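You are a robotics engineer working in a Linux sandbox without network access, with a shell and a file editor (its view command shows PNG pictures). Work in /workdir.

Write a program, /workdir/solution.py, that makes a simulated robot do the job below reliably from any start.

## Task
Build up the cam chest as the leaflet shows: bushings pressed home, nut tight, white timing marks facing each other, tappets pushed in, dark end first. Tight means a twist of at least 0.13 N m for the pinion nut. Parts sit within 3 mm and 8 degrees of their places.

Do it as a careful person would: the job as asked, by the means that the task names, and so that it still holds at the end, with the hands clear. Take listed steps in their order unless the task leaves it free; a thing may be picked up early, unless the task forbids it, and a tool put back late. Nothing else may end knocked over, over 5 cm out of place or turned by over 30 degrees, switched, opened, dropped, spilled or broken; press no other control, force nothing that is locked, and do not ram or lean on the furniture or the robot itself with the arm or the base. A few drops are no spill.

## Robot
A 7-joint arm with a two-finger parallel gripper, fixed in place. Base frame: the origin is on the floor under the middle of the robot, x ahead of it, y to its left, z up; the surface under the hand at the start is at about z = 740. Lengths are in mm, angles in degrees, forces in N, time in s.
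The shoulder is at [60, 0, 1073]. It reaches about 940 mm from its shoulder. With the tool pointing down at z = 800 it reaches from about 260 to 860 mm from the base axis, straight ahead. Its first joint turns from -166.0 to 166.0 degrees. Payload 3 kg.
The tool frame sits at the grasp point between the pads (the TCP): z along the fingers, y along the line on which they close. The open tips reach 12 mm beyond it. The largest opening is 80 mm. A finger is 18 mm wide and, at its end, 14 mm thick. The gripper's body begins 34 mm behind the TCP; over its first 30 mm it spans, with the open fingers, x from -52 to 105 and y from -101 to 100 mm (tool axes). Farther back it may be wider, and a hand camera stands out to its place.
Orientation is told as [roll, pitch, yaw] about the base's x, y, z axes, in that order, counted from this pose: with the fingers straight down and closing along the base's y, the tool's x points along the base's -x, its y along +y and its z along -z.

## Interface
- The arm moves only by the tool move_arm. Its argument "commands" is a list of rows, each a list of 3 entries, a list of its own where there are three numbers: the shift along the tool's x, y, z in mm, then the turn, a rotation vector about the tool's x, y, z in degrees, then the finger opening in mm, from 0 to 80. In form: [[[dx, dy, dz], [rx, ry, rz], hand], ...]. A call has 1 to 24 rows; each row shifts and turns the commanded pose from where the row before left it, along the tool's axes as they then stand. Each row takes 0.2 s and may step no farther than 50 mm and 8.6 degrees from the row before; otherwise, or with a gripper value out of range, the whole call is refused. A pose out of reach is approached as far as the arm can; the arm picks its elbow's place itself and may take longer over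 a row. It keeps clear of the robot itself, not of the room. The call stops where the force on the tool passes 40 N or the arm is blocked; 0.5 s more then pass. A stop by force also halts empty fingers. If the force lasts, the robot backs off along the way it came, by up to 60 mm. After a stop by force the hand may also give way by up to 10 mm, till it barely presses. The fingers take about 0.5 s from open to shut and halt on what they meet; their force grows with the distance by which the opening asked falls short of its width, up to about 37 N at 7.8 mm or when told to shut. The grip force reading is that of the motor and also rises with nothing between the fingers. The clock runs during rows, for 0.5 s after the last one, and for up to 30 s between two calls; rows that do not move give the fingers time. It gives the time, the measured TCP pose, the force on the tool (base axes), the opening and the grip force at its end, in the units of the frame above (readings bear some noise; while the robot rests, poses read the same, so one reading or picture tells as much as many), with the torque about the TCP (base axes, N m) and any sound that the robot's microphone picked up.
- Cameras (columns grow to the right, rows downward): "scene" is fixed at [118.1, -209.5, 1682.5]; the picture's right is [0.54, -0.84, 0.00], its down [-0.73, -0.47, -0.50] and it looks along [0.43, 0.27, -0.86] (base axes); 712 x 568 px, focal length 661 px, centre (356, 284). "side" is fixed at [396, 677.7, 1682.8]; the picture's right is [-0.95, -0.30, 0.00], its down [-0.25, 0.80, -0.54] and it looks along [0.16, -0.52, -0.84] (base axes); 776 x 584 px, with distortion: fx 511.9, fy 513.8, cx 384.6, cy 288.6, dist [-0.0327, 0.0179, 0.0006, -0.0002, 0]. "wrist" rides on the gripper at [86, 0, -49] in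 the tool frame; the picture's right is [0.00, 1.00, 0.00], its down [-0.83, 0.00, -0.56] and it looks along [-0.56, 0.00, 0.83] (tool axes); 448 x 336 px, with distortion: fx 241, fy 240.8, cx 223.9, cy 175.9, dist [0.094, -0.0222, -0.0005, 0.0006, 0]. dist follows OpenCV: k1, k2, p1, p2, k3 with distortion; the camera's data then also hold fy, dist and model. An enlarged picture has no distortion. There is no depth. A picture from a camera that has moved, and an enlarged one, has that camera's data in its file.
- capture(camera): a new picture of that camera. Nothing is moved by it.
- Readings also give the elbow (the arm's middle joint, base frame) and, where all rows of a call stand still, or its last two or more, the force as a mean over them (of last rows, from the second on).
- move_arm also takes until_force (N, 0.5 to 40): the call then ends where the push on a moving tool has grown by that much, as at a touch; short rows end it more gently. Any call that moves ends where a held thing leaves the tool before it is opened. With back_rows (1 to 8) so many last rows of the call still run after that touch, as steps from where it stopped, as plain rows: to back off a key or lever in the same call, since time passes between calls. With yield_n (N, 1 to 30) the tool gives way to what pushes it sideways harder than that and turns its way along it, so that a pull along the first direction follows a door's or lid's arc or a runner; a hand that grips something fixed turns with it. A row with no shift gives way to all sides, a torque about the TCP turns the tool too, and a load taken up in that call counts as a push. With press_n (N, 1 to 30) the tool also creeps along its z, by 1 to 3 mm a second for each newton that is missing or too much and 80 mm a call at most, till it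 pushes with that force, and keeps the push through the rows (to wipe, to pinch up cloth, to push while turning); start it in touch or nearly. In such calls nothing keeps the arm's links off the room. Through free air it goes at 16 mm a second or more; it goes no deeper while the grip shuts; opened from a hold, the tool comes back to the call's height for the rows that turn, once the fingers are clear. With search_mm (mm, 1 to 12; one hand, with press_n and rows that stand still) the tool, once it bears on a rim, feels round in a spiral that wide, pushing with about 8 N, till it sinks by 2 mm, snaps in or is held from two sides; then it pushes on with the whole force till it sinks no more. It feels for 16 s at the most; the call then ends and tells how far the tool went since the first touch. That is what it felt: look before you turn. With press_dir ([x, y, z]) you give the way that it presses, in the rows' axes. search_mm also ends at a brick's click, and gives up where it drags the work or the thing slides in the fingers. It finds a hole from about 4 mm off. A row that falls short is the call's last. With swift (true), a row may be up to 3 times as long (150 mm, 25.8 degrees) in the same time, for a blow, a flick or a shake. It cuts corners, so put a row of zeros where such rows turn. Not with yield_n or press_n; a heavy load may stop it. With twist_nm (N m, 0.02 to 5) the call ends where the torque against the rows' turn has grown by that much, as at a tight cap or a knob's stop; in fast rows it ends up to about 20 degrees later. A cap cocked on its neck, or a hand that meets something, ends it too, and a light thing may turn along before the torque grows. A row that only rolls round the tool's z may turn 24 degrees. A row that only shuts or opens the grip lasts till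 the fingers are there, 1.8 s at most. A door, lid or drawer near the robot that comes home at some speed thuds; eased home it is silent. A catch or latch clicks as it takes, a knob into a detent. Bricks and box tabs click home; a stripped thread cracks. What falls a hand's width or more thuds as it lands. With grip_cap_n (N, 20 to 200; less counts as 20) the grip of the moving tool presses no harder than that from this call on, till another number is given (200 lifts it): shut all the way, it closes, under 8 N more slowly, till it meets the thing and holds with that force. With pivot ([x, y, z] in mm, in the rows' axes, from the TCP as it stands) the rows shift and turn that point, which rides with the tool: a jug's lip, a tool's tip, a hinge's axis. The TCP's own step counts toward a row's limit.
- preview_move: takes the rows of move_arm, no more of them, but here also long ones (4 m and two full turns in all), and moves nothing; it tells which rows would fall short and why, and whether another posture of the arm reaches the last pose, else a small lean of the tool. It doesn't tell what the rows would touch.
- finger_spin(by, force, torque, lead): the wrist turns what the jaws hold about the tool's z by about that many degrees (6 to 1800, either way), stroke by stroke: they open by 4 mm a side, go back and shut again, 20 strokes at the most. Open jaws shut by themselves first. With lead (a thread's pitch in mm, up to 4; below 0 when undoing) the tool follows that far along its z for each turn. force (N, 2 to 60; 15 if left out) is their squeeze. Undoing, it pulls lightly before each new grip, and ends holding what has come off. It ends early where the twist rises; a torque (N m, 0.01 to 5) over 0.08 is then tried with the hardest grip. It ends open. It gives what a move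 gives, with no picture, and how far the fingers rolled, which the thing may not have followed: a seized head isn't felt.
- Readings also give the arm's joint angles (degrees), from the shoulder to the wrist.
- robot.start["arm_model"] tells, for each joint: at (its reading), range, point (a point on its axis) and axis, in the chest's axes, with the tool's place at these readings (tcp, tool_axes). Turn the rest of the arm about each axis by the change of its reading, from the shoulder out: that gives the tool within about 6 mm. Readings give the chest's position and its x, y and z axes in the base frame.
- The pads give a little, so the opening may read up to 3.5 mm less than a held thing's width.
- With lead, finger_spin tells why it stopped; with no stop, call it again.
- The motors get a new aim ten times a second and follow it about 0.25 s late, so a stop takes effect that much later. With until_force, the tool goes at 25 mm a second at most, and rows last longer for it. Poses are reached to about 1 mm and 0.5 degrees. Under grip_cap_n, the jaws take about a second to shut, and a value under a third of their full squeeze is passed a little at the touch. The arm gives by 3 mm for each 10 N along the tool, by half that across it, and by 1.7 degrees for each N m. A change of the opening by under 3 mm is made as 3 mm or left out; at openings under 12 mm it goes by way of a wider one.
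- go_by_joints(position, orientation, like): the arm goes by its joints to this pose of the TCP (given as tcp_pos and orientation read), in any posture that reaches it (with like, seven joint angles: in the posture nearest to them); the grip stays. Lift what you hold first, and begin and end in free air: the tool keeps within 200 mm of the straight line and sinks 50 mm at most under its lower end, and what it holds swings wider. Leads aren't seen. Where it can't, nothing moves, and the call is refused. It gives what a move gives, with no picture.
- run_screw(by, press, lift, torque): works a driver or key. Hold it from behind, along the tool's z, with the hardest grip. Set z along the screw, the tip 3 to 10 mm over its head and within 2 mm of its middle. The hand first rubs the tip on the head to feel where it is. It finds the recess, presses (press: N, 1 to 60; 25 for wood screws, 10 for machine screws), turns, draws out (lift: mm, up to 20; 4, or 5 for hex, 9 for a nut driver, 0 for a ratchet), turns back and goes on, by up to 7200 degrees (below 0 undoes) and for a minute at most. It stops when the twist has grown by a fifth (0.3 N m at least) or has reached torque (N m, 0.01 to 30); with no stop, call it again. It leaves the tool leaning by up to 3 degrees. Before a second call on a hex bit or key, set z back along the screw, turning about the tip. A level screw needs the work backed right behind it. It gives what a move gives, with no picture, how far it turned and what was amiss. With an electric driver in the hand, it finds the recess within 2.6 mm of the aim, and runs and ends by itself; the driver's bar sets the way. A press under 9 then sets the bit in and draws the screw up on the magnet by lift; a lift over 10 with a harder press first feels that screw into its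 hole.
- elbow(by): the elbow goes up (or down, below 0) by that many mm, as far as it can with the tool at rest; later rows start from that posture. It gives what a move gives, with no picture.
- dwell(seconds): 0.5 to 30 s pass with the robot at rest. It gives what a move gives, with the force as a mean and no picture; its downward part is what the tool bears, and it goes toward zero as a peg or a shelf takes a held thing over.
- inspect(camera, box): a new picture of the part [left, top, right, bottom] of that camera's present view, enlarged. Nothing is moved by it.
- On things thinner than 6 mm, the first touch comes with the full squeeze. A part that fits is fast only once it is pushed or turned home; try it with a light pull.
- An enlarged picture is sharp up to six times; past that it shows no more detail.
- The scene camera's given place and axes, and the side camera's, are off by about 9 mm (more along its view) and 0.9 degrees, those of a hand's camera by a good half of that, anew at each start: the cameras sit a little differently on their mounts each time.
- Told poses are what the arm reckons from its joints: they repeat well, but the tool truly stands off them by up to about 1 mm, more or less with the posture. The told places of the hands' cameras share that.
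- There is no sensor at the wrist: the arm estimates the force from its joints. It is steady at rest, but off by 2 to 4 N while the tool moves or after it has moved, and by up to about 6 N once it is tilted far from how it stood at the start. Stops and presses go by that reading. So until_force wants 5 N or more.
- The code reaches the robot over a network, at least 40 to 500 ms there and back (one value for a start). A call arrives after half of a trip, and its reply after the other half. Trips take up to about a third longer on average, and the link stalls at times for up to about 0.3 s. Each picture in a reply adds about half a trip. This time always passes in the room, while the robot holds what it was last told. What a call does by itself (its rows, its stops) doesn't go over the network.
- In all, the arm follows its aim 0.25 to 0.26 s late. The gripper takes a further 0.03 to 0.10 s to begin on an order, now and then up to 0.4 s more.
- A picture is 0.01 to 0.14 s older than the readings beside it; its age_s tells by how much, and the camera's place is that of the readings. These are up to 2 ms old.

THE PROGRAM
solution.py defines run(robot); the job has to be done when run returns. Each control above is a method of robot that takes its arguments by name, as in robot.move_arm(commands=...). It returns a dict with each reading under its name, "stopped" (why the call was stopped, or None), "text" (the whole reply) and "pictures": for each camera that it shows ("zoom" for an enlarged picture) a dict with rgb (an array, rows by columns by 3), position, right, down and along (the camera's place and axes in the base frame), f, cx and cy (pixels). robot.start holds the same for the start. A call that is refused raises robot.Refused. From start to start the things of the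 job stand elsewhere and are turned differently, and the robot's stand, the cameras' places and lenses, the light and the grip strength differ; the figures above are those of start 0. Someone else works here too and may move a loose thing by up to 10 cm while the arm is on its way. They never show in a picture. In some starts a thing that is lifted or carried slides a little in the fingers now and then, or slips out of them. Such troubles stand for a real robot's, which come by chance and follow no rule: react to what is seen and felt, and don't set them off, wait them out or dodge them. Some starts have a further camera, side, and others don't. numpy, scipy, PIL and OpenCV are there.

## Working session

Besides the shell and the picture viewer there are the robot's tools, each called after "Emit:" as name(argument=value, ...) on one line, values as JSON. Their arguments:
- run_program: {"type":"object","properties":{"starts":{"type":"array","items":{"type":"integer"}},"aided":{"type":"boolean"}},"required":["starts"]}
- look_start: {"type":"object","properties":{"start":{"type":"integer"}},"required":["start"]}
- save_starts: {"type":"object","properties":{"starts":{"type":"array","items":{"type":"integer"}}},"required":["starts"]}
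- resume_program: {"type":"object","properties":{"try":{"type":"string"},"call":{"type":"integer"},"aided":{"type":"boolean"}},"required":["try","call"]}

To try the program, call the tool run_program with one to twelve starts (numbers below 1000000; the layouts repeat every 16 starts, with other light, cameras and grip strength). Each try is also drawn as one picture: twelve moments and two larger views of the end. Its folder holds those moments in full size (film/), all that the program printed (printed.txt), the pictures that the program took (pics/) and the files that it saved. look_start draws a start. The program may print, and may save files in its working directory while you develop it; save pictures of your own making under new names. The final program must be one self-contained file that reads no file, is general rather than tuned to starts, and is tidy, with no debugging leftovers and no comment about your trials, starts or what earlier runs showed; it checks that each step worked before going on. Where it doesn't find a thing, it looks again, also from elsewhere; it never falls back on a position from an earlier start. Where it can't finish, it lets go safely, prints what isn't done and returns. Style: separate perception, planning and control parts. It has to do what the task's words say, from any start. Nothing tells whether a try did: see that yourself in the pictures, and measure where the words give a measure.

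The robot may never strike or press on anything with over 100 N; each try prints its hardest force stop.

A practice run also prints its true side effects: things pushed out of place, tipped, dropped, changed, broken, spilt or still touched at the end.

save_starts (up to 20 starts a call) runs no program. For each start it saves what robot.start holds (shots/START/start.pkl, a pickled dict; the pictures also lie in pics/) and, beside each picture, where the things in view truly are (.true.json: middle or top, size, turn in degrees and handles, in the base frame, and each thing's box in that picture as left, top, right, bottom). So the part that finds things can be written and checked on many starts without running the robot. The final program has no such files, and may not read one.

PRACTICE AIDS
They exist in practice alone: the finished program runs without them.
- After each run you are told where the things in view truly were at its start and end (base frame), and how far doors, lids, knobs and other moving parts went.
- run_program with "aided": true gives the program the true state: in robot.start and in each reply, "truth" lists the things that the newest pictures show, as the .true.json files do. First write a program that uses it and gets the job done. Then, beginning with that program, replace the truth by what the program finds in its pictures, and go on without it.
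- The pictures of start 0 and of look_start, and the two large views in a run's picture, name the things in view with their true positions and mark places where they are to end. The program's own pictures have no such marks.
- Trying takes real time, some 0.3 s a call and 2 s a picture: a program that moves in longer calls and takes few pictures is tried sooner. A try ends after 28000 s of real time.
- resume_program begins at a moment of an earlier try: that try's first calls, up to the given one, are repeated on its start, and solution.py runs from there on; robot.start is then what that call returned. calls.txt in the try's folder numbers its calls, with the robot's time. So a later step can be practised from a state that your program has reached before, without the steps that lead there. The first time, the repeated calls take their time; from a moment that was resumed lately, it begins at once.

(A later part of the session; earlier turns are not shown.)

```bash
cd /workdir && cat src/e_control.py src/f_job.py
```

```text
# ======================================================================================
# Control
# ======================================================================================

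class Mishap(Exception):
    """Something didn't go as planned."""


class Arm:
    """The robot's controls, in terms of poses. `aim` follows the commanded pose, from which the rows count."""

    def __init__(self, robot):
        self.robot, self.reading = robot, robot.start
        self.lens, self.mount = robot.start["pictures"]["wrist"], Mount()
        self.aim, self.asked_opening = self.pose, 80.0

    @property
    def pose(self):
        return Pose(self.reading["tcp_pos"], Rotation.from_euler("xyz", self.reading["orientation"], degrees=True).as_matrix() @ DOWN)

    @property
    def joints(self):
        return np.array(self.reading["joint angles"], float)

    @property
    def opening(self):
        return self.reading["opening"]

    def call(self, control, aim=None, **arguments):
        """Works a control that should end at some aim. False if the call was stopped."""
        try:
            self.reading = getattr(self.robot, control)(**arguments)
        except self.robot.Refused as refusal:
            raise Mishap(f"the robot refused a move: {refusal}") from None
        self.aim = self.pose if self.reading["stopped"] or aim is None else aim.towards(self.pose, 0.25)
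        return not self.reading["stopped"]

    def follow(self, goal, step, **guards):
        """Goes straight towards a pose, by rows of at most that many mm. False if it was stopped on the way."""
        start = self.aim
        count = int(max(norm(goal.p - start.p) / step, norm(turn_of(start.R.T @ goal.R)) / 6)) + 1
        for first in range(0, count, 24):
            poses = [start.towards(goal, (i + 1) / count) for i in range(first, min(count, first + 24))]
            rows = [[a.local(b.p).tolist(), turn_of(a.R.T @ b.R).tolist(), self.asked_opening]
                    for a, b in itertools.pairwise([self.aim, *poses])]
            if not self.call("move_arm", poses[-1], commands=rows, **guards):
                return False
        return True

    def line(self, goal, step=30):
        """Goes straight to a pose through free air."""
        if not self.follow(goal, step):
            raise Mishap(f"the arm was stopped: {self.reading['stopped']}")

    def feel(self, goal, step=1.2, force=7):
        """Goes slowly towards a pose till it touches something. Gives the distance that is left."""
        way = unit(goal.p - self.aim.p)
        arrived = self.follow(goal, step, until_force=force)
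        left = (goal.p - self.pose.p) @ way
        if not arrived:
            self.aim = goal.shifted(-left * way)
        return left

    def jump(self, pose, joints):
        orientation = Rotation.from_matrix(pose.R @ DOWN).as_euler("xyz", degrees=True)
        if not self.call("go_by_joints", pose, position=pose.p.tolist(), orientation=orientation.tolist(), like=joints.tolist()):
            raise Mishap(f"the arm was stopped: {self.reading['stopped']}")

    def set_opening(self, opening):
        if opening != self.asked_opening:
            self.asked_opening = float(opening)
            self.line(self.aim)

    def spin(self, by, torque, lead):
        """Screws on what is between the fingers. True once it holds that torque."""
        self.call("finger_spin", by=by, torque=torque, lead=lead)
        self.asked_opening = self.opening
        return self.reading["fingers rolled"] < 0.5 * by

    def zoom(self, pixel, factor):
        """An enlarged picture round that pixel of the hand camera."""
        size = vec(*self.lens["rgb"].shape[1::-1])
        half = size / 2 / factor
        middle = np.clip(pixel, half, size - half)
        reply = self.robot.inspect(camera="wrist", box=np.r_[middle - half, middle + half].tolist())
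        return View(reply["pictures"]["zoom"], self.mount, self.opening)

    def view(self, point, width):
        """A picture that shows about so many mm round a point."""
        local = (self.pose @ TOLD_CAMERA @ self.mount.error).local(point)
        flat = cv2.projectPoints(local[None], np.zeros(3), np.zeros(3), np.eye(3), self.lens.get("dist"))[0].ravel()
        factor = self.lens["rgb"].shape[1] / self.lens["f"] * local[2] / width
        return self.zoom(vec(self.lens["cx"], self.lens["cy"]) + self.lens["f"] * flat, np.clip(factor, 1.15, 6))

    def close_up(self, part):
        return self.view(part.middle, 45 + 1.7 * max(part.kind.length, 2 * part.kind.radius))

    def quarters(self):
        """The hand camera's whole view, in four enlarged pictures."""
        rows, columns = self.lens["rgb"].shape[:2]
        return [self.zoom(corner, 1.85) for corner in itertools.product((0, columns), (0, rows))]


class Worker:
    """Moves the arm about the scene."""

    def __init__(self, arm, planner):
        self.arm, self.planner, self.scene = arm, planner, planner.scene

    def travel(self, goal, load=()):
        """Goes through free air to a pose, with the elbow up."""
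        route = self.planner.route(self.arm.joints, goal, round(self.arm.opening), load)
        if route is None:
            raise Mishap("there is no clear way to the next pose")
        for pose, joints in route:
            self.arm.jump(pose, joints)

    def reaches(self, goal):
        try:
            self.travel(goal)
        except Mishap:
            return False
        return True

    def rise(self):
        self.arm.line(self.planner.hover(self.arm.aim))


class Scout(Worker):
    """Carries the camera round the bench and keeps the scene up to date."""

    def find_chest(self):
        for station in self.planner.lookouts():
            if self.reaches(station):
                view = self.arm.zoom((0, 0), 1)
                if pose := spot_chest(self.scene.chest.kind, view, self.scene.bench):
                    return pose
        raise Mishap("the cam chest can't be seen")

    def measure_chest(self):
        """Finds the chest's exact pose and the camera's mount. Gives the views that it took for this."""
        chest, mount = self.scene.chest, self.arm.mount
        chest.pose = self.find_chest()
        views, sightings = [], []
        for station in self.planner.chest_stations():
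            if self.reaches(station):
                wide = self.arm.view(chest.pose @ vec(10, 0, 60), 500)
                sightings.append((wide, spot_chest(chest.kind, wide, self.scene.bench)))
                views += [self.arm.view(chest.pose @ vec(10, y, 60), 210) for y in (-60, 60)]
        rough = calibrate_roughly(chest.kind, chest.pose, [sighting for sighting in sightings if sighting[1]], mount)
        chest.pose, support = calibrate(chest.kind, rough, views, mount)
        if support < 0.5:
            raise Mishap("the cam chest can't be measured")
        balance_white(chest.kind, chest.pose, views, mount)
        return views

    def sweep_bench(self):
        return [view for station in self.planner.survey_stations() if self.reaches(station) for view in self.arm.quarters()]

    def survey(self):
        chest = self.scene.chest
        close, views = self.measure_chest(), self.sweep_bench()
        chest.pose, _ = calibrate(chest.kind, chest.pose, close + views, self.arm.mount)
        self.scene.find_fixtures(views)
        self.take_stock(views)

    def look_round(self, place, wide=False):
        """Views of a place from three sides."""
        stations = (station for station in self.planner.stations_round(place, 280 if wide else 220) if self.reaches(station))
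        self.arm.set_opening(80)
        return [view for _ in itertools.islice(stations, 3) for view in (self.arm.quarters() if wide else [self.arm.view(place, 170)])]

    def take_stock(self, views):
        """Looks for the missing parts in the views, and from close by where these leave a doubt."""
        visited = []
        for part in Finder(self.scene, views).take_stock():
            if self.scene.missing(part.kind) and len(visited) < 5 and all(norm(part.middle - place) > 30 for place in visited):
                visited.append(part.middle)
                Finder(self.scene, self.look_round(part.middle)).take_stock()

    def search(self, kind, place=None):
        """Looks for a missing part: round a place first, then all over the bench."""
        missing = self.scene.missing(kind)
        for wide in (False, True):
            if place is not None and self.scene.missing(kind) == missing:
                self.take_stock(self.look_round(place, wide))
        if self.scene.missing(kind) == missing:
            self.take_stock(self.sweep_bench())

    def sees_home(self, part):
        """Whether a part is in its place, as seen from here or else from three other sides."""
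        return (self.scene.is_home(part, [self.arm.close_up(part)])
                or self.scene.is_home(part, self.look_round(part.pose @ (part.kind.length * EZ))))


class Fitter(Worker):
    """Handles the parts. `move` is the one that it works on, `hold` the part's pose in the tool's frame while it is held,
    and `place` where the part was last known to be free."""

    move = hold = place = None

    @property
    def held(self):
        return Thing(self.move.part.kind, self.arm.pose @ self.hold)

    def carry(self, goal):
        self.travel(self.planner.hover(goal), [self.hold @ solid.skin(10) for solid in self.move.part.kind.solids])

    def look_at(self, part):
        view = self.arm.close_up(part)
        if not self.scene.still_there(part, view):
            raise Mishap(f"the {part.kind.name} isn't where it was")
        return view

    def pick(self, move):
        """Takes a part, after a last look at it from above and from close by."""
        arm, part, grip = self.arm, move.part, move.grip
        self.move, self.place = move, part.middle
        self.travel(self.planner.hover(backed_off(move.tool)))
        arm.set_opening(grip.opening)
        above = self.look_at(part)
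        arm.line(backed_off(move.tool))
        seen = self.scene.refit(part, [above, self.look_at(part)])
        tool = move.tool.shifted(seen.pose @ grip.point - part.pose @ grip.point)
        if arm.feel(tool, 3) > 2 and arm.feel(tool) > 2:
            raise Mishap(f"the fingers met something on the way to the {part.kind.name}")
        arm.set_opening(grip.pinch)
        if abs(arm.opening - grip.width) > 3.5:
            raise Mishap(f"the fingers shut to {arm.opening} mm on the {part.kind.name}")
        self.move, self.hold = replace(move, part=seen, tool=tool), grip.clamped(arm.pose.inverse() @ seen.pose)
        arm.line(arm.aim.raised(22), 6)
        arm.set_opening(0)
        self.rise()
        self.check_hold()

    def has_slipped(self):
        """Whether the fingers have shut on nothing. The part is then to be looked for under them."""
        if self.hold and self.arm.opening < self.move.grip.width / 2:
            self.hold, self.place = None, vec(*self.held.middle[:2], self.scene.bench + 20)
        return self.hold is None

    def check_hold(self):
        """Sees how the part sits in the fingers now. Gives how far its leading end has moved in them."""
        if self.has_slipped():
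            raise Mishap(f"the {self.move.part.kind.name} slipped out of the fingers")
        before, view = self.hold, self.arm.close_up(self.held)
        self.hold = sight_in_hand(self.held.kind, before, self.move.grip.point, view, self.scene.screens() + self.scene.parts_solids())
        return norm(self.hold.p - before.p)

    def release(self):
        self.place, self.hold = self.held.middle, None
        self.arm.set_opening(self.move.grip.opening)
        self.arm.line(self.arm.aim.shifted(-24 * self.arm.aim.axis), 8)

    def put_down(self, target):
        """Sets the held part down at a pose on the bench or on a tray."""
        self.carry(target @ self.hold.inverse())
        self.check_hold()
        tool = target @ self.hold.inverse()
        self.arm.line(tool.raised(24))
        self.arm.feel(tool)
        self.release()
        self.rise()

    def back_out(self):
        """After a mishap, ends with the hand empty and high. A part that is still held goes back to where it was."""
        self.arm.line(self.arm.aim)
        if self.has_slipped():
            self.arm.set_opening(min(80, self.arm.opening + 6))
        self.arm.line(self.arm.aim.raised(24), 8)
        self.rise()
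        if self.hold:
            self.put_down(self.move.part.pose.raised(0.5))

    def offer(self, step):
        """Brings the held part to the mouth of its place. Gives the goal that it is lined up with."""
        obstacles = Obstacles(self.scene.solids())
        for _ in range(3):
            goal = self.planner.best_goal(step, self.hold, self.move.grip, obstacles)
            if goal is None:
                break
            mouth = step.mouth(goal)
            self.carry(mouth @ self.hold.inverse())
            self.arm.line(mouth.raised(25) @ self.hold.inverse())
            if self.check_hold() < 2:
                self.arm.feel(mouth @ self.hold.inverse(), 5, 10)
                return goal
            self.rise()
        raise Mishap(f"the {step.kind.name} sits badly in the fingers")

    def ease_in(self, goal):
        """Slides the held part along its axis to a goal. Where it catches, it is eased off and tried a little aside."""
        left = self.arm.feel(goal @ self.hold.inverse())
        for nudge in NUDGES:
            if left < 1.5 or self.has_slipped():
                return
            tool = goal @ nudge @ self.hold.inverse()
            self.arm.line(tool.shifted((left + 2) * goal.axis), 1.5)
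            left = self.arm.feel(tool)

    def slide_in(self, step):
        for _ in range(3):
            goal = self.offer(step)
            mouth = self.arm.aim
            self.ease_in(goal)
            self.check_hold()
            if goal.local(self.held.pose.p)[2] < 3:
                return
            self.arm.line(mouth, 4)
            self.rise()
        raise Mishap(f"the {step.kind.name} doesn't go in")

    def press_bushing(self, step):
        """Presses on the flange with the tips of the fingers."""
        arm = self.arm
        top = Pose(step.home @ ((BUSHING.length + FINGER_TIP) * EZ), swing(arm.aim.axis, -EZ) @ arm.aim.R)
        arm.set_opening(12)
        for force in (30, 36):
            arm.line(top.raised(6), 4)
            arm.feel(top.raised(-17), 1, force)
            if arm.pose.p[2] < top.p[2] + 1.5 and "snap" in arm.reading.get("heard", ""):
                return
        if arm.pose.p[2] > top.p[2] + 1.5:
            raise Mishap("the bushing doesn't go home")

    def tighten_nut(self, step):
        """Spins the nut down its thread, with the fingers following it, till it is tight."""
        arm = self.arm
        seated = step.home @ ((FINGER_TIP + 2.5) * EZ)
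        self.place, self.hold = step.home.p, None
        arm.spin(720, NUT_TORQUE, NUT_LEAD)
        for _ in range(6):
            arm.feel(Pose(seated, swing(arm.aim.axis, -EZ) @ arm.aim.R))
            if arm.spin(900, NUT_TORQUE, 0.1):
                return
        raise Mishap("the nut doesn't get tight")

    def push_tappet(self, step):
        """Pushes on the tappet's end with the side of the shut fingers till it meets its cam."""
        arm, out = self.arm, step.home.axis
        end = hand_down(step.home @ ((TAPPET.length + 9) * EZ) + 6 * EZ, heading(-out))
        start = end.shifted((step.short + 10) * out)
        arm.line(start.raised(24), 15)
        arm.set_opening(0)
        if arm.feel(start, 4) < 3:
            for _ in range(2):
                arm.feel(end.shifted(-6 * out), 1.5, 8)
            arm.line(arm.aim.shifted(6 * out))

    def fit(self, step):
        self.slide_in(step)
        if step.kind is NUT:
            self.tighten_nut(step)
        else:
            self.release()
        if step.kind is BUSHING:
            self.press_bushing(step)
        if step.kind is TAPPET:
            self.push_tappet(step)
        self.rise()


# ======================================================================================
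# The job
# ======================================================================================

BENCH_GUESS = 740.0
MOVES_PER_STEP = 9


def make_move(move, step, scout, fitter):
    """Carries a move out. True if it has brought the step's part home."""
    try:
        fitter.pick(move)
        if not move.final:
            fitter.put_down(move.target)
            return False
        fitter.fit(step)
        if not scout.sees_home(Thing(step.kind, step.home)):
            raise Mishap("it isn't seen in its place")
        return True
    except Mishap as mishap:
        print(f"{step.name}: {mishap}")
        fitter.back_out()
        return False


def do_step(step, scout, fitter):
    scene = scout.scene
    for _ in range(MOVES_PER_STEP):
        if not scene.loose_ones(step.kind):
            scout.search(step.kind)
        move = scout.planner.plan(step)
        if move is None:
            raise Mishap(f"no {step.kind.name} can be {'reached' if scene.loose_ones(step.kind) else 'found'}")
        scene.forget(move.part)
        if make_move(move, step, scout, fitter):
            scene.fitted.append(Thing(step.kind, step.home))
            return
        scout.search(move.part.kind, fitter.place)
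    raise Mishap(f"the {step.name} has been tried too often")


def run(robot):
    arm, scene = Arm(robot), Scene(guess_chest(robot.start["pictures"]["scene"], BENCH_GUESS))
    planner = Planner(Kinematics(robot.start), scene)
    scout, fitter = Scout(arm, planner), Fitter(arm, planner)
    try:
        scout.survey()
        for step in leaflet_steps(scene.chest.pose):
            do_step(step, scout, fitter)
        print("The cam chest is built up.")
    except Mishap as mishap:
        undone = [step.name for step in leaflet_steps(scene.chest.pose)[len(scene.fitted):]]
        print(f"Stopped, as {mishap}. Not done: {', '.join(undone)}.")
```

```bash
cd /workdir && cat build.sh && cat dev/dbg.py && cat dev/lib.py && cat dev/x0.py dev/x_shim.py && cat dev/sum.sh dev/lg.sh && ls dev runs
```

```text
#!/bin/bash
# build.sh [dev files...]  -> solution.py
cd /workdir; cat src/[a-f]_*.py "$@" > solution.py; python3 -m py_compile solution.py; rm -rf __pycache__


# ---- dev wrapper ----
import sys, pickle, time, traceback, os
np.set_printoptions(suppress=True, precision=2, linewidth=170)
_LOG=[]; _N=[0,0]; _S={}
def _wrap(cls,name,fn):
    old=getattr(cls,name); setattr(cls,name,lambda *a,**k: fn(old,*a,**k))
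def _call(old,s,control,aim=None,**k):
    ok=old(s,control,aim,**k); r=s.reading; _N[0]+=1
    extra={a:b for a,b in k.items() if a not in('commands','position','orientation','like')}
    who='/'.join(f.name for f in traceback.extract_stack()[-9:-2] if f.name not in('<lambda>','<genexpr>','follow','line','run','do_step','make_move','<listcomp>','jump','fit','reaches') and not f.name.startswith('_'))
    more=[f'{a}={b}'[:(45 if 'as much as was' in str(b) else 400)] for a,b in r.items() if a not in _S['keys'] and not a.startswith(('joints allow','mean force'))]
    print('    #%d %.0fs'%(_N[0],r['clock']),who,list(extra.values()) or '',s.pose.p,'e',aim and (s.pose.p-aim.p).round(1),'F',r['contact_force'],'op',r['opening'],r['finger_force'],*more,r['text'].replace('\n','; ') if control=='finger_spin' else '', r['stopped'] if r['stopped'] and not more else '')
    return ok
_wrap(Arm,'call',_call)
def _zoom(old,s,*a):
    v=old(s,*a); _N[0]+=1; v.n=len(_LOG)
    _LOG.append(dict(jpg=cv2.imencode('.png',v.rgb)[1],told=(v.told.p,v.told.R),f=v.f,centre=v.centre,p=s.pose.p,R=s.pose.R,opening=s.opening,call=_N[0])); return v
_wrap(Arm,'zoom',_zoom)
def _ov(tag,v,things):
    im=cv2.resize(v.rgb,None,fx=1.5,fy=1.5,interpolation=cv2.INTER_CUBIC)
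    for t,col in zip(things,((0,255,255),(255,0,255))):
        for u,w in ((v.trace(t.kind,t.pose)[1]+.5)*1.5-.5).round().astype(int): im[w:w+2,u:u+2]=col
    cv2.putText(im,'%d %s %.2f'%(v.n,tag,things[0].support),(5,22),0,.7,(255,255,255),2); os.makedirs('ov',exist_ok=True); cv2.imwrite('ov/%03d_%s.jpg'%(v.n,tag),im[...,::-1])
_EV=[]
def _th(t): return (t.kind.name,t.pose.p,t.pose.R,t.support)
def _sc(s): return dict(chest=(s.chest.pose.p,s.chest.pose.R),fix=[_th(t) for t in s.fixtures],loose=[_th(t) for t in s.loose],fitted=[_th(t) for t in s.fitted])
def _refit(old,s,part,views):
    r=old(s,part,views); print('  refit',part.kind.name,[v.n for v in views],'d',r.middle-part.middle,turn_of(r.pose.R@part.pose.R.T).round(1),'sup %.2f'%r.support); _ov('refit',views[-1],[r])
    _EV.append(dict(ev='refit',views=[v.n for v in views],part=_th(part),scene=_sc(s))); return r
_wrap(Scene,'refit',_refit)
_FITS=[]
_fp=fit_pose
def fit_pose(*a,**k):
    r=_fp(*a,**k); _FITS.append(r); del _FITS[:-200]; return r
_sih=sight_in_hand
def sight_in_hand(kind,hold,c,view,screens):
    _FITS.clear(); r=_sih(kind,hold,c,view,screens); T=view.tool.inverse(); b=max(_FITS[1:],key=lambda f:f[1])
    d=lambda h:'%s %s'%((h@c-hold@c).round(1),turn_of(h.R@hold.R.T).round(1))
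    print('  inhand',kind.name,view.n,'at',(r@c).round(1),'d',d(r),'sup %.2f'%_FITS[0][1],'| free',d(T@b[0]),'%.2f'%b[1],len(_FITS)); _ov('hand',view,[Thing(kind,view.tool@r,b[1])])
    _EV.append(dict(ev='hand',views=[view.n],part=_th(Thing(kind,hold)),contact=c,scene=_sc(_S['scene']))); return r
def _home(old,s,part,views):
    _FITS.clear(); r=old(s,part,views); b=max(_FITS[1::2],key=lambda f:f[1])
    print('  HOME',r,part.kind.name,[v.n for v in views],part.pose.local(b[0].p),turn_of(part.pose.R.T@b[0].R).round(1),'%.2f'%b[1])
    if views: _ov('home',views[-1],[Thing(part.kind,*b)])
    _EV.append(dict(ev='home',views=[v.n for v in views],part=_th(part),scene=_sc(s))); return r
_wrap(Scene,'is_home',_home)
def _d(sc,p): return '%s(%d,%d,%d t%d %.2f)'%(p.kind.name[:4],*sc.chest.pose.local(p.middle),angle_between(p.pose.axis,EZ),p.support)
def _stock(old,s):
    _EV.append(dict(ev='stock',views=[v.n for v in s.views],scene=_sc(s.scene)))
    n=len(s.scene.loose); t=time.process_time(); r=old(s); print('  stock',[v.n for v in s.views][:1],len(s.views),'%.0fs'%(time.process_time()-t),*[_d(s.scene,p) for p in s.scene.loose[n:]],'| doubt',*[_d(s.scene,p) for p in r if s.scene.missing(p.kind)][:4]); return r
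_wrap(Finder,'take_stock',_stock)
def _plan(old,s,step):
    _EV.append(dict(ev='plan',call=_N[0],scene=_sc(s.scene))); t=time.process_time(); m=old(s,step); _S['scene']=s.scene
    print('  plan',m and _d(s.scene,m.part),'%.0fs'%(time.process_time()-t),m and (m.part.kind.name,'picktilt %d'%angle_between((m.part.pose@m.hold.inverse()).axis,-EZ),'lean %d'%round(heading(m.hold.axis[[2,0]]*(-1,1))),'bite %.1f'%(12-(m.hold@m.grip.point)[2]),'final' if m.final else ('stage',s.scene.chest.pose.local(m.target.p).round(),m.tilt))); return m
_wrap(Planner,'plan',_plan)
_do=do_step
def do_step(step,*a):
    print('STEP',step.name,'cpu %.0f'%time.process_time()); return _do(step,*a)
def _init(old,s,robot): old(s,robot); _S['arm']=s
_wrap(Arm,'__init__',_init)
_run=run
def run(robot):
    real=sys.stdout; sys.stdout=open('out.txt','w',buffering=1); _S['keys']=set(robot.start)|{'truth'}; t=time.time()
    try: _run(robot); print('FINISHED')
    except Exception: traceback.print_exc(file=sys.stdout)
    a=_S['arm']; print('real %.0f cpu %.0f clock %.0f'%(time.time()-t,time.process_time(),a.reading['clock']))
    pickle.dump(dict(log=_LOG,ev=_EV,mount=(a.mount.error.p,a.mount.error.R),white=a.mount.white),open('log.pkl','wb')); sys.stdout=real
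import glob,pickle,time,json,sys,os
for f in sorted(glob.glob('/workdir/src/[a-z]*.py')): exec(compile(open(f).read(),f,'exec'))
from mont import mont
np.set_printoptions(suppress=True,precision=2,linewidth=160)
SURV=sorted(glob.glob('/workdir/runs/00[678]_start*'),key=lambda r:int(r.split('start')[1])%16)
def load(run):
    D=pickle.load(open(run+'/log.pkl','rb')); m=Mount(); m.error=Pose(*D['mount'])
    Vs=[View(l['pic'],m,l['opening']) for l in D['log']]
    for v,l in zip(Vs,D['log']): v.tag=l['tag']
    cp=Pose(*D['chest'])
    if run in SURV: C=pickle.load(open('/workdir/dev/cal.pkl','rb'))[SURV.index(run)]; cp=Pose(*C['chest']); m.error=Pose(*C['mount']); balance_white(Chest(),cp,[v for v in Vs if v.tag=='cal'],m)
    return Vs,D['log'],cp,m
def mosaic(Vs,cp,z,res,X=(-330,400),Y=(-560,600)):
    xs=np.arange(X[1],X[0],-res); ys=np.arange(Y[1],Y[0],-res)
    P=cp@np.stack([*np.meshgrid(xs,ys,indexing='ij'),np.full((len(xs),len(ys)),z)],-1)
    out=np.zeros(P.shape,np.uint8); best=np.full(P.shape[:2],1e9)
    for v in Vs:
        uv=v.project(P); d=norm((P-v.camera.p)[...,:2]); l=v.camera.local(P)
        ok=v.shows(uv)&(d<best)&~((l[...,1]/l[...,2]>.3)&(np.abs(l[...,0]/l[...,2])>.27))
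        im=cv2.remap(v.rgb,uv.astype(np.float32),None,cv2.INTER_LINEAR); out[ok]=im[ok]; best[ok]=d[ok]
    return out
def overlay(v,things,k=1,crop=None,col=(0,255,255)):
    im=cv2.resize(v.rgb,None,fx=k,fy=k,interpolation=cv2.INTER_CUBIC)
    for t in things:
        for u,w in ((v.trace(t.kind,t.pose)[1]+.5)*k-.5).round().astype(int): im[w,u]=col
    if crop:
        c=((v.project(things[0].middle)+.5)*k).astype(int); im=cv2.getRectSubPix(im,(crop,crop),(float(c[0])+.5,float(c[1])+.5))
    return im
KINDS={k.name:k for k in [*GEARS.values(),BUSHING,WORM,PINION,NUT,SHIM,TAPPET]}
FIX={f.name:f for f in [LEAFLET,*TRAYS]}
def load_scene(k):
    D=pickle.load(open(f'/workdir/dev/scene{k}.pkl','rb')); sc=Scene(Thing(Chest(),Pose(*D['chest'])))
    sc.fixtures=[Thing(FIX[n],Pose(p,R)) for n,p,R in D['fix']]; sc.loose=[sc.at_rest(Thing(KINDS[n],Pose(p,R))) for n,p,R in D['loose']]
    return sc
def load_run(run):
    D=pickle.load(open(sorted(glob.glob(f"/workdir/runs/{run}*"),key=len)[0]+'/log.pkl','rb')); m=Mount(); m.error=Pose(*D['mount']); m.white=D['white']; Vs=[]
    for i,l in enumerate(D['log']):
        p,R=l['told']; v=View(dict(rgb=cv2.imdecode(l['jpg'],1),position=p,right=R[:,0],down=R[:,1],along=R[:,2],f=l['f'],cx=l['centre'][0]+.5,cy=l['centre'][1]+.5),m,l['opening']); v.n=i; v.call=l['call']; Vs.append(v)
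    return Vs,D['ev']
def th(t): return Thing({**KINDS,**FIX}[t[0]],Pose(t[1],t[2]),t[3])
def scn(D):
    sc=Scene(Thing(Chest(),Pose(*D['chest']))); sc.fixtures,sc.loose,sc.fitted=([th(t) for t in D[k]] for k in('fix','loose','fitted')); return sc

def restore(robot,run,call=0):
    import pickle,glob
    D=pickle.load(open(glob.glob(f'/workdir/runs/{run}')[0]+'/log.pkl','rb'))
    e=[e for e in D['ev'] if e['ev']=='plan' and e['call']>=call][0]['scene']
    K={k.name:k for k in [*NEEDED,LEAFLET,*TRAYS]}
    sc=Scene(Thing(Chest(),Pose(*e['chest']))); sc.fixtures,sc.loose,sc.fitted=([Thing(K[t[0]],Pose(t[1],t[2]),t[3]) for t in e[k]] for k in('fix','loose','fitted'))
    arm=Arm(robot); arm.mount.error=Pose(*D['mount']); arm.mount.white=D['white']; _S['scene']=sc
    P=Planner(Kinematics(robot.start),sc)
    return arm,sc,P,Scout(arm,P),Fitter(arm,P)

def run(robot):
    arm,sc,P,scout,F=restore(robot,'011_start1')
    tray=[f for f in sc.fixtures if f.kind.load is SHIM][0]
    S=sorted(sc.loose_ones(SHIM),key=lambda p:p.middle[1]); sh=S[0]; sc.forget(sh)
    print('shim z',[p.middle[2] for p in S],sc.bench)
    yaw=wrap(tray.pose.yaw,180); z0=sc.bench+17.3
    def truth():
        r=robot.capture(camera='wrist'); return [(t['name'],t.get('middle')) for t in r['truth'] if 'shim' in t['name'] or 'tray' in t['name'] or 'rack' in t['name']]
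    def mv(g,step=30): arm.follow(g,step)
    def op(o): arm.asked_opening=float(o); arm.follow(arm.aim,30); arm.follow(arm.aim,30)
    for name,dy,bites in (('along',0,(5,3.7,2.5,1.5,.7,0)),('across',90,(.7,1.2,1.7,2.2,3,4))):
        F.travel(P.hover(hand_down(sh.middle,yaw+dy))); op(32)
        for b in bites:
            T=hand_down(vec(*sh.middle[:2],z0+12-b),yaw+dy); mv(T.raised(25)); 
            sh=sc.refit(sh,[arm.close_up(sh)]); T=hand_down(vec(*sh.middle[:2],z0+12-b),yaw+dy)
            arm.feel(T,3); op(0); z=arm.pose.p[2]; o1=arm.opening; hold=GRIPS[SHIM][0].clamped(arm.pose.inverse()@sh.pose)
            mv(T.raised(7),3); v=arm.close_up(Thing(SHIM,arm.pose@hold)); h=sight_in_hand(SHIM,hold,1.5*EZ,v,[])
            print('RES',name,b,'real bite %.1f'%(z0+12-z),'op',o1,arm.opening,'inhand',(h@(1.5*EZ)).round(1),v.n,truth())
            mv(T.raised(.3),2); op(32)
        mv(T.raised(25)); F.rise()
    # pedestal
    F.travel(P.hover(hand_down(sh.middle,yaw))); T=hand_down(vec(*sh.middle[:2],z0+8),yaw); mv(T.raised(25)); arm.feel(T,3); op(0); mv(T.raised(40))
    U=T.shifted(70*level(yaw)).raised(-12); mv(U.raised(52)); arm.feel(U,4); op(40); F.rise()
    c=min((tray.pose@s for s in tray.kind.slots),key=lambda p:norm(p.p-sh.middle)).p
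    for dy in (0,90):
        T=hand_down(vec(*c[:2],z0+6),yaw+dy); F.travel(P.hover(T)); op(32); mv(T.raised(25)); arm.view(c,60); arm.feel(T,3); op(0); print('RES pedestal',dy,arm.opening); arm.view(c,60); op(32)
        for up in ((3,3.5,4,4.5,5) if dy else ()):
            mv(T.raised(up+3),3); arm.feel(T.raised(up)); op(0); print('RES pedestal bite %.1f'%(z0+12-arm.pose.p[2]),arm.opening); op(32)
        F.rise()
#!/bin/bash
# mishaps of runs
for r in /workdir/runs/$1*; do echo "== $(basename $r) $(tail -1 $r/out.txt)"; grep -nv "^ \|^STEP\|^FINISHED\|^real" $r/out.txt | cut -c1-${2:-130}; grep -n "HOME False" $r/out.txt | cut -c1-130; done
#!/bin/bash
# lg.sh RUN from to
sed -n "$2,$3p" /workdir/runs/$1/out.txt | sed -E 's/ +/ /g; s/\[ /[/g; s/, /,/g; s/; the commanded pose.*//; s/clock:.*strokes: [0-9]+//; s/=the force on the tool cha.*//' | cut -c1-${4:-170}
dev:
ba.pkl
base0.py
cal.pkl
ctl0.py
dbg.py
lg.sh
lib.py
m1.py
m10.py
m2.py
m3.py
m4.py
m5.py
m6.py
m7.py
m8.py
m9.py
meas.py
mont.py
par5.pkl
scene0.pkl
scene1.pkl
scene10.pkl
scene11.pkl
scene12.pkl
scene13.pkl
scene14.pkl
scene15.pkl
scene2.pkl
scene3.pkl
scene4.pkl
scene5.pkl
scene6.pkl
scene7.pkl
scene8.pkl
scene9.pkl
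show.py
sum.sh
t1.py
t10.py
t11.py
t12.py
t13.py
t14.py
t15.py
t16.py
t17.py
t18.py
t19.py
t2.py
t20.py
t21.py
t22.py
t3.py
t4.py
t5.py
t6.py
t7.py
t8.py
t9.py
v1.py
v2.py
v3.py
v4.py
v5.py
v6.py
v7.py
x0.py
x_1.py
x_shim.py
x_survey.py

runs:
002_start0
004_start1
005_start0
006_start4
007_start16
007_start17
007_start2
007_start3
007_start5
007_start6
007_start7
007_start8
008_start10
008_start11
008_start12
008_start13
008_start14
008_start15
008_start9
009_start12
010_start1
011_start1
011_start12
011_start3
011_start6
012_start1
```

View /workdir/start0/pics/000_scene.png

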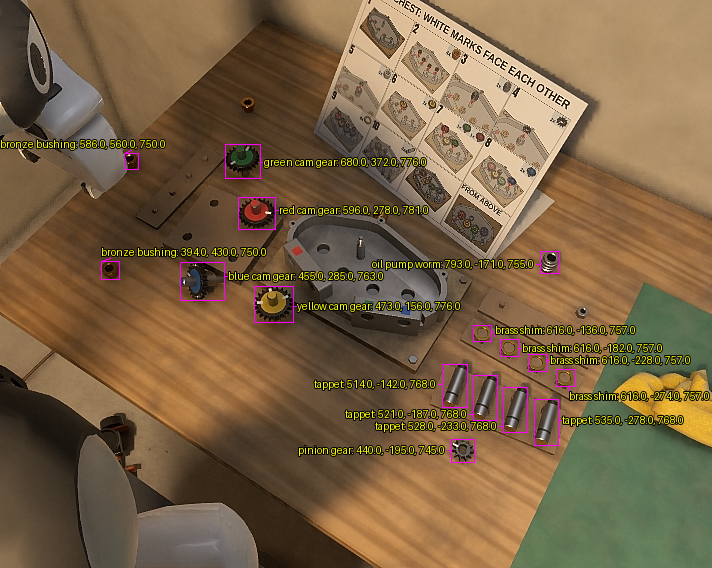

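```bash
cd /workdir && grep RES runs/012_start1/out.txt | cut -c1-110; dev/sum.sh 011; grep -n "STEP" runs/011_start6/out.txt
```

```text
RES along 5 real bite 4.6 op 25.9 25.9 inhand [0.1 0.  7.3] 1 [('brass shim', None), ('brass shim', None), ('b
RES along 3.7 real bite 4.4 op 25.9 25.9 inhand [0.5 0.  8. ] 3 [('brass shim', None), ('brass shim', None), (
RES along 2.5 real bite 2.6 op 25.9 25.9 inhand [-0.2  0.   9.3] 5 [('brass shim', None), ('brass shim', None)
RES along 1.5 real bite 1.8 op 25.9 25.9 inhand [ 0.1  0.  10.6] 7 [('brass shim', None), ('brass shim', None)
RES along 0.7 real bite 0.8 op 25.8 25.8 inhand [-0.4  0.  11.2] 9 [('brass shim', None), ('brass shim', None)
RES along 0 real bite 0.1 op 25.8 25.8 inhand [-0.3  0.  11.9] 11 [('brass shim', None), ('brass shim', None),
RES across 0.7 real bite 1.1 op 24.8 24.8 inhand [-0.3  0.  11.1] 13 [('brass shim', None), ('brass shim', Non
RES across 1.2 real bite 1.2 op 24.8 24.8 inhand [-0.2  0.  10.6] 15 [('brass shim', None), ('brass shim', Non
RES across 1.7 real bite 1.3 op 24.8 24.8 inhand [ 0.4  0.  10.7] 17 [('brass shim', None), ('brass shim', Non
RES across 2.2 real bite 1.3 op 24.9 24.8 inhand [ 0.8  0.  10.8] 19 [('brass shim', None), ('brass shim', Non
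RES across 3 real bite 3.1 op 25.2 25.2 inhand [0.1 0.  8.8] 21 [('brass shim', None), ('brass shim', None), (
RES across 4 real bite 4.3 op 25.2 25.2 inhand [0.2 0.  7.9] 23 [('brass shim', None), ('brass shim', None), (
RES pedestal 0 16.9
RES pedestal 90 25.1
RES pedestal bite 3.0 24.9
RES pedestal bite 1.0 0.0
RES pedestal bite 1.5 0.0
RES pedestal bite 1.3 0.0
RES pedestal bite 1.3 0.0
== 011_start1 real 1383 cpu 93 clock 1222
364:yellow shim: the shim slipped out of the fingers
409:green shim: the shim slipped out of the fingers
428:green shim: the arm was stopped: stopped in row 1: the held thing left the tool; the commanded pose is now the measured one
447:green shim: the arm was stopped: stopped in row 1: the held thing left the tool; the commanded pose is now the measured one
466:green shim: the arm was stopped: stopped in row 1: the held thing left the tool; the commanded pose is now the measured one
485:green shim: the arm was stopped: stopped in row 1: the held thing left the tool; the commanded pose is now the measured one
505:green shim: the arm was stopped: stopped in row 1: the held thing left the tool; the commanded pose is now the measured one
530:green shim: the arm was stopped: stopped in row 1: the held thing left the tool; the commanded pose is now the measured one
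549:green shim: the arm was stopped: stopped in row 1: the held thing left the tool; the commanded pose is now the measured one
568:green shim: the arm was stopped: stopped in row 1: the held thing left the tool; the commanded pose is now the measured one
578:Stopped, as the green shim has been tried too often. Not done: green shim, blue shim, red tappet, yellow tappet, green tappet,
== 011_start12 real 1839 cpu 119 clock 1630
352:yellow shim: the shim slipped out of the fingers
489:yellow shim: the shim doesn't go in
517:yellow shim: the shim slipped out of the fingers
539:yellow shim: the shim slipped out of the fingers
561:yellow shim: the shim slipped out of the fingers
583:yellow shim: the shim slipped out of the fingers
628:green shim: the shim slipped out of the fingers
647:green shim: the arm was stopped: stopped in row 1: the held thing left the tool; the commanded pose is now the measured one
666:green shim: the arm was stopped: stopped in row 1: the held thing left the tool; the commanded pose is now the measured one
685:green shim: the arm was stopped: stopped in row 1: the held thing left the tool; the commanded pose is now the measured one
704:green shim: the arm was stopped: stopped in row 1: the held thing left the tool; the commanded pose is now the measured one
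746:blue shim: the arm was stopped: stopped in row 1: the held thing left the tool; the commanded pose is now the measured one
765:blue shim: the arm was stopped: stopped in row 1: the held thing left the tool; the commanded pose is now the measured one
784:blue shim: the arm was stopped: stopped in row 1: the held thing left the tool; the commanded pose is now the measured one
804:blue shim: the arm was stopped: stopped in row 1: the held thing left the tool; the commanded pose is now the measured one
829:blue shim: the arm was stopped: stopped in row 1: the held thing left the tool; the commanded pose is now the measured one
848:blue shim: the arm was stopped: stopped in row 1: the held thing left the tool; the commanded pose is now the measured one
867:blue shim: the arm was stopped: stopped in row 1: the held thing left the tool; the commanded pose is now the measured one
886:blue shim: the arm was stopped: stopped in row 1: the held thing left the tool; the commanded pose is now the measured one
905:blue shim: the arm was stopped: stopped in row 1: the held thing left the tool; the commanded pose is now the measured one
915:Stopped, as the blue shim has been tried too often. Not done: blue shim, red tappet, yellow tappet, green tappet, blue tappet.
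== 011_start3 real 576 cpu 115 clock 473
119:blue bushing: the arm was stopped: stopped in row 6: the held thing left the tool; the commanded pose is now the measured one
204:pinion: it isn't seen in its place
226:Stopped, as no pinion can be reached. Not done: pinion, nut, yellow cam gear, red cam gear, green cam gear, blue cam gear, red
201:  HOME False pinion [118] [ 0.14 -0.04  0.42] [  0.    0.2 -32.2] 0.53
203:  HOME False pinion [] [0. 0. 0.] [0. 0. 0.] 0.00
== 011_start6 real 1126 cpu 117 clock 968
30:red bushing: the bushing isn't where it was
258:yellow cam gear: there is no clear way to the next pose
307:red cam gear: the arm was stopped: stopped in row 3: the held thing left the tool; the commanded pose is now the measured one
396:red shim: the shim slipped out of the fingers
441:yellow shim: the shim slipped out of the fingers
478:green shim: the shim isn't where it was
515:blue shim: the shim isn't where it was
526:Stopped, as no shim can be reached. Not done: blue shim, red tappet, yellow tappet, green tappet, blue tappet.
23:STEP red bushing cpu 70
65:STEP yellow bushing cpu 74
91:STEP green bushing cpu 76
117:STEP blue bushing cpu 78
145:STEP worm cpu 80
194:STEP pinion cpu 84
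217:STEP nut cpu 86
245:STEP yellow cam gear cpu 88
296:STEP red cam gear cpu 92
339:STEP green cam gear cpu 97
361:STEP blue cam gear cpu 99
383:STEP red shim cpu 101
429:STEP yellow shim cpu 104
474:STEP green shim cpu 107
511:STEP blue shim cpu 110
```

```bash
cd /workdir && cat dev/show.py dev/t17.py dev/t22.py dev/mont.py
```

```text
from lib import *
Vs,E=load_run(sys.argv[1]); ids=[int(x) for x in sys.argv[2:]]
mont([Vs[i].rgb for i in ids],min(4,len(ids)),'/tmp/v.png',.9 if len(ids)>3 else 1.2,[str(i) for i in ids])
from lib import *
K=Kinematics(pickle.load(open('/workdir/shots/1/start.pkl','rb')))
def desc(T,cp): return 't%d y%d'%(angle_between(T.axis,-EZ),wrap(heading(swing(T.axis,-EZ)@-T.R[:,0])-cp.yaw))
for k in map(int,sys.argv[1:]):
    sc=load_scene(k); P=Planner(K,sc); cp=sc.chest.pose; t00=time.time(); n=0
    for st in leaflet_steps(cp):
        log=[]; t=time.time()
        for i in range(5 if sc.loose_ones(st.kind) else 0):
            mv=P.plan(st); n+=1
            if not mv: log.append('FAIL'); break
            sc.forget(mv.part); lean=heading(mv.hold.axis[[2,0]]*(-1,1))
            log.append('END'*mv.grip.endwise+'%s%s t%d[%s lean%d bite%.1f -> %s %s]'%(mv.part.kind.name[:4],cp.local(mv.part.middle).round()[:2],angle_between(mv.part.pose.axis,EZ),desc(mv.tool,cp),round(lean),12-(mv.hold@(mv.grip.point))[2],desc(mv.target@mv.hold.inverse(),cp),'' if mv.final else '%s t%d'%(cp.local(mv.target.p)[:2].round(),angle_between(mv.target.axis,EZ))))
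            if mv.final: break
            sc.loose.append(Thing(mv.part.kind,settled(mv.part.kind,mv.target,mv.tilt)))
        if len(log)>2 or 'FAIL' in log or time.time()-t>8 or (st.kind in (TAPPET,SHIM) and (len(log)>1 or angle_between(mv.tool.axis,-EZ)>3)) or os.environ.get('ALL'): print('  ',k,st.name,*log,'%.1fs'%(time.time()-t),flush=True)
        sc.fitted.append(Thing(st.kind,st.home))
    print('L',k,'moves',n,'cpu',round(time.time()-t00))
from lib import *
R2=(2,1.5,1.5,1,1,.7,.5,.4,.4); ims=[]
for run in sys.argv[1:]:
    Vs,E=load_run(run); sc=scn([e for e in E if 'scene' in e][-1]['scene']); st=[s for s in leaflet_steps(sc.chest.pose) if s.kind is PINION][0]; o=[]
    ids=[(e['views'][0],e['ev'][:2]+' '+e['part'][0][:6]) for e in E if e['ev'] in('home','hand') and e['views'] and e['part'][0] in('pinion','nut','yellow cam gear','red cam gear')] if run!='010' else [(n,'') for n in (116,123,124,125,126)]
    for n,tag in ids:
        v=Vs[n]
        if not v.sees(st.home@(10*EZ),20): continue
        scr=sc.screens()+([] if 'pinion' in tag else Thing(NUT,st.home.raised(10)).solids)
        b=max((fit_pose(PINION,st.home@Pose(R=yawed(a)),[v],R2,(1,1,.2,.2,.2,8),scr) for a in (-8,0,8)),key=lambda f:f[1])
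        if b[1]>.25: o.append('%d %s: %.1f %s %.2f'%(n,tag,wrap(b[0].yaw-st.home.yaw),st.home.local(b[0].p)[:2].round(1),b[1]))
        if tag=='ho nut' or (n==126 and not tag): ims.append(overlay(v,[Thing(PINION,b[0])],1.6,330))
    print(run,*o,sep=' | ')
mont(ims,4,'/tmp/v.png')
import sys, glob, pickle
import numpy as np, cv2
from PIL import Image
def mont(ims,cols,out,scale=1.0,labels=None):
    W=max(i.shape[1] for i in ims);H=max(i.shape[0] for i in ims)
    rows=(len(ims)+cols-1)//cols
    M=np.zeros((rows*H,cols*W,3),np.uint8)
    for j,i in enumerate(ims):
        if i.ndim==2: i=np.dstack([i]*3)
        y,x=(j//cols)*H,(j%cols)*W
        M[y:y+i.shape[0],x:x+i.shape[1]]=i
        if labels: cv2.putText(M,str(labels[j]),(x+3,y+int(13/scale)),0,0.42/scale,(0,255,255),max(1,int(round(1/scale))))
    if scale!=1: M=cv2.resize(M,None,fx=scale,fy=scale,interpolation=cv2.INTER_AREA if scale<1 else cv2.INTER_CUBIC)
    Image.fromarray(M).save(out)
if __name__=='__main__':
    out,cols,scale=sys.argv[1],int(sys.argv[2]),float(sys.argv[3])
    fs=sys.argv[4:]
    mont([np.array(Image.open(f).convert('RGB')) for f in fs],cols,out,scale,[f.split('/')[-1][:-4] for f in fs])
```

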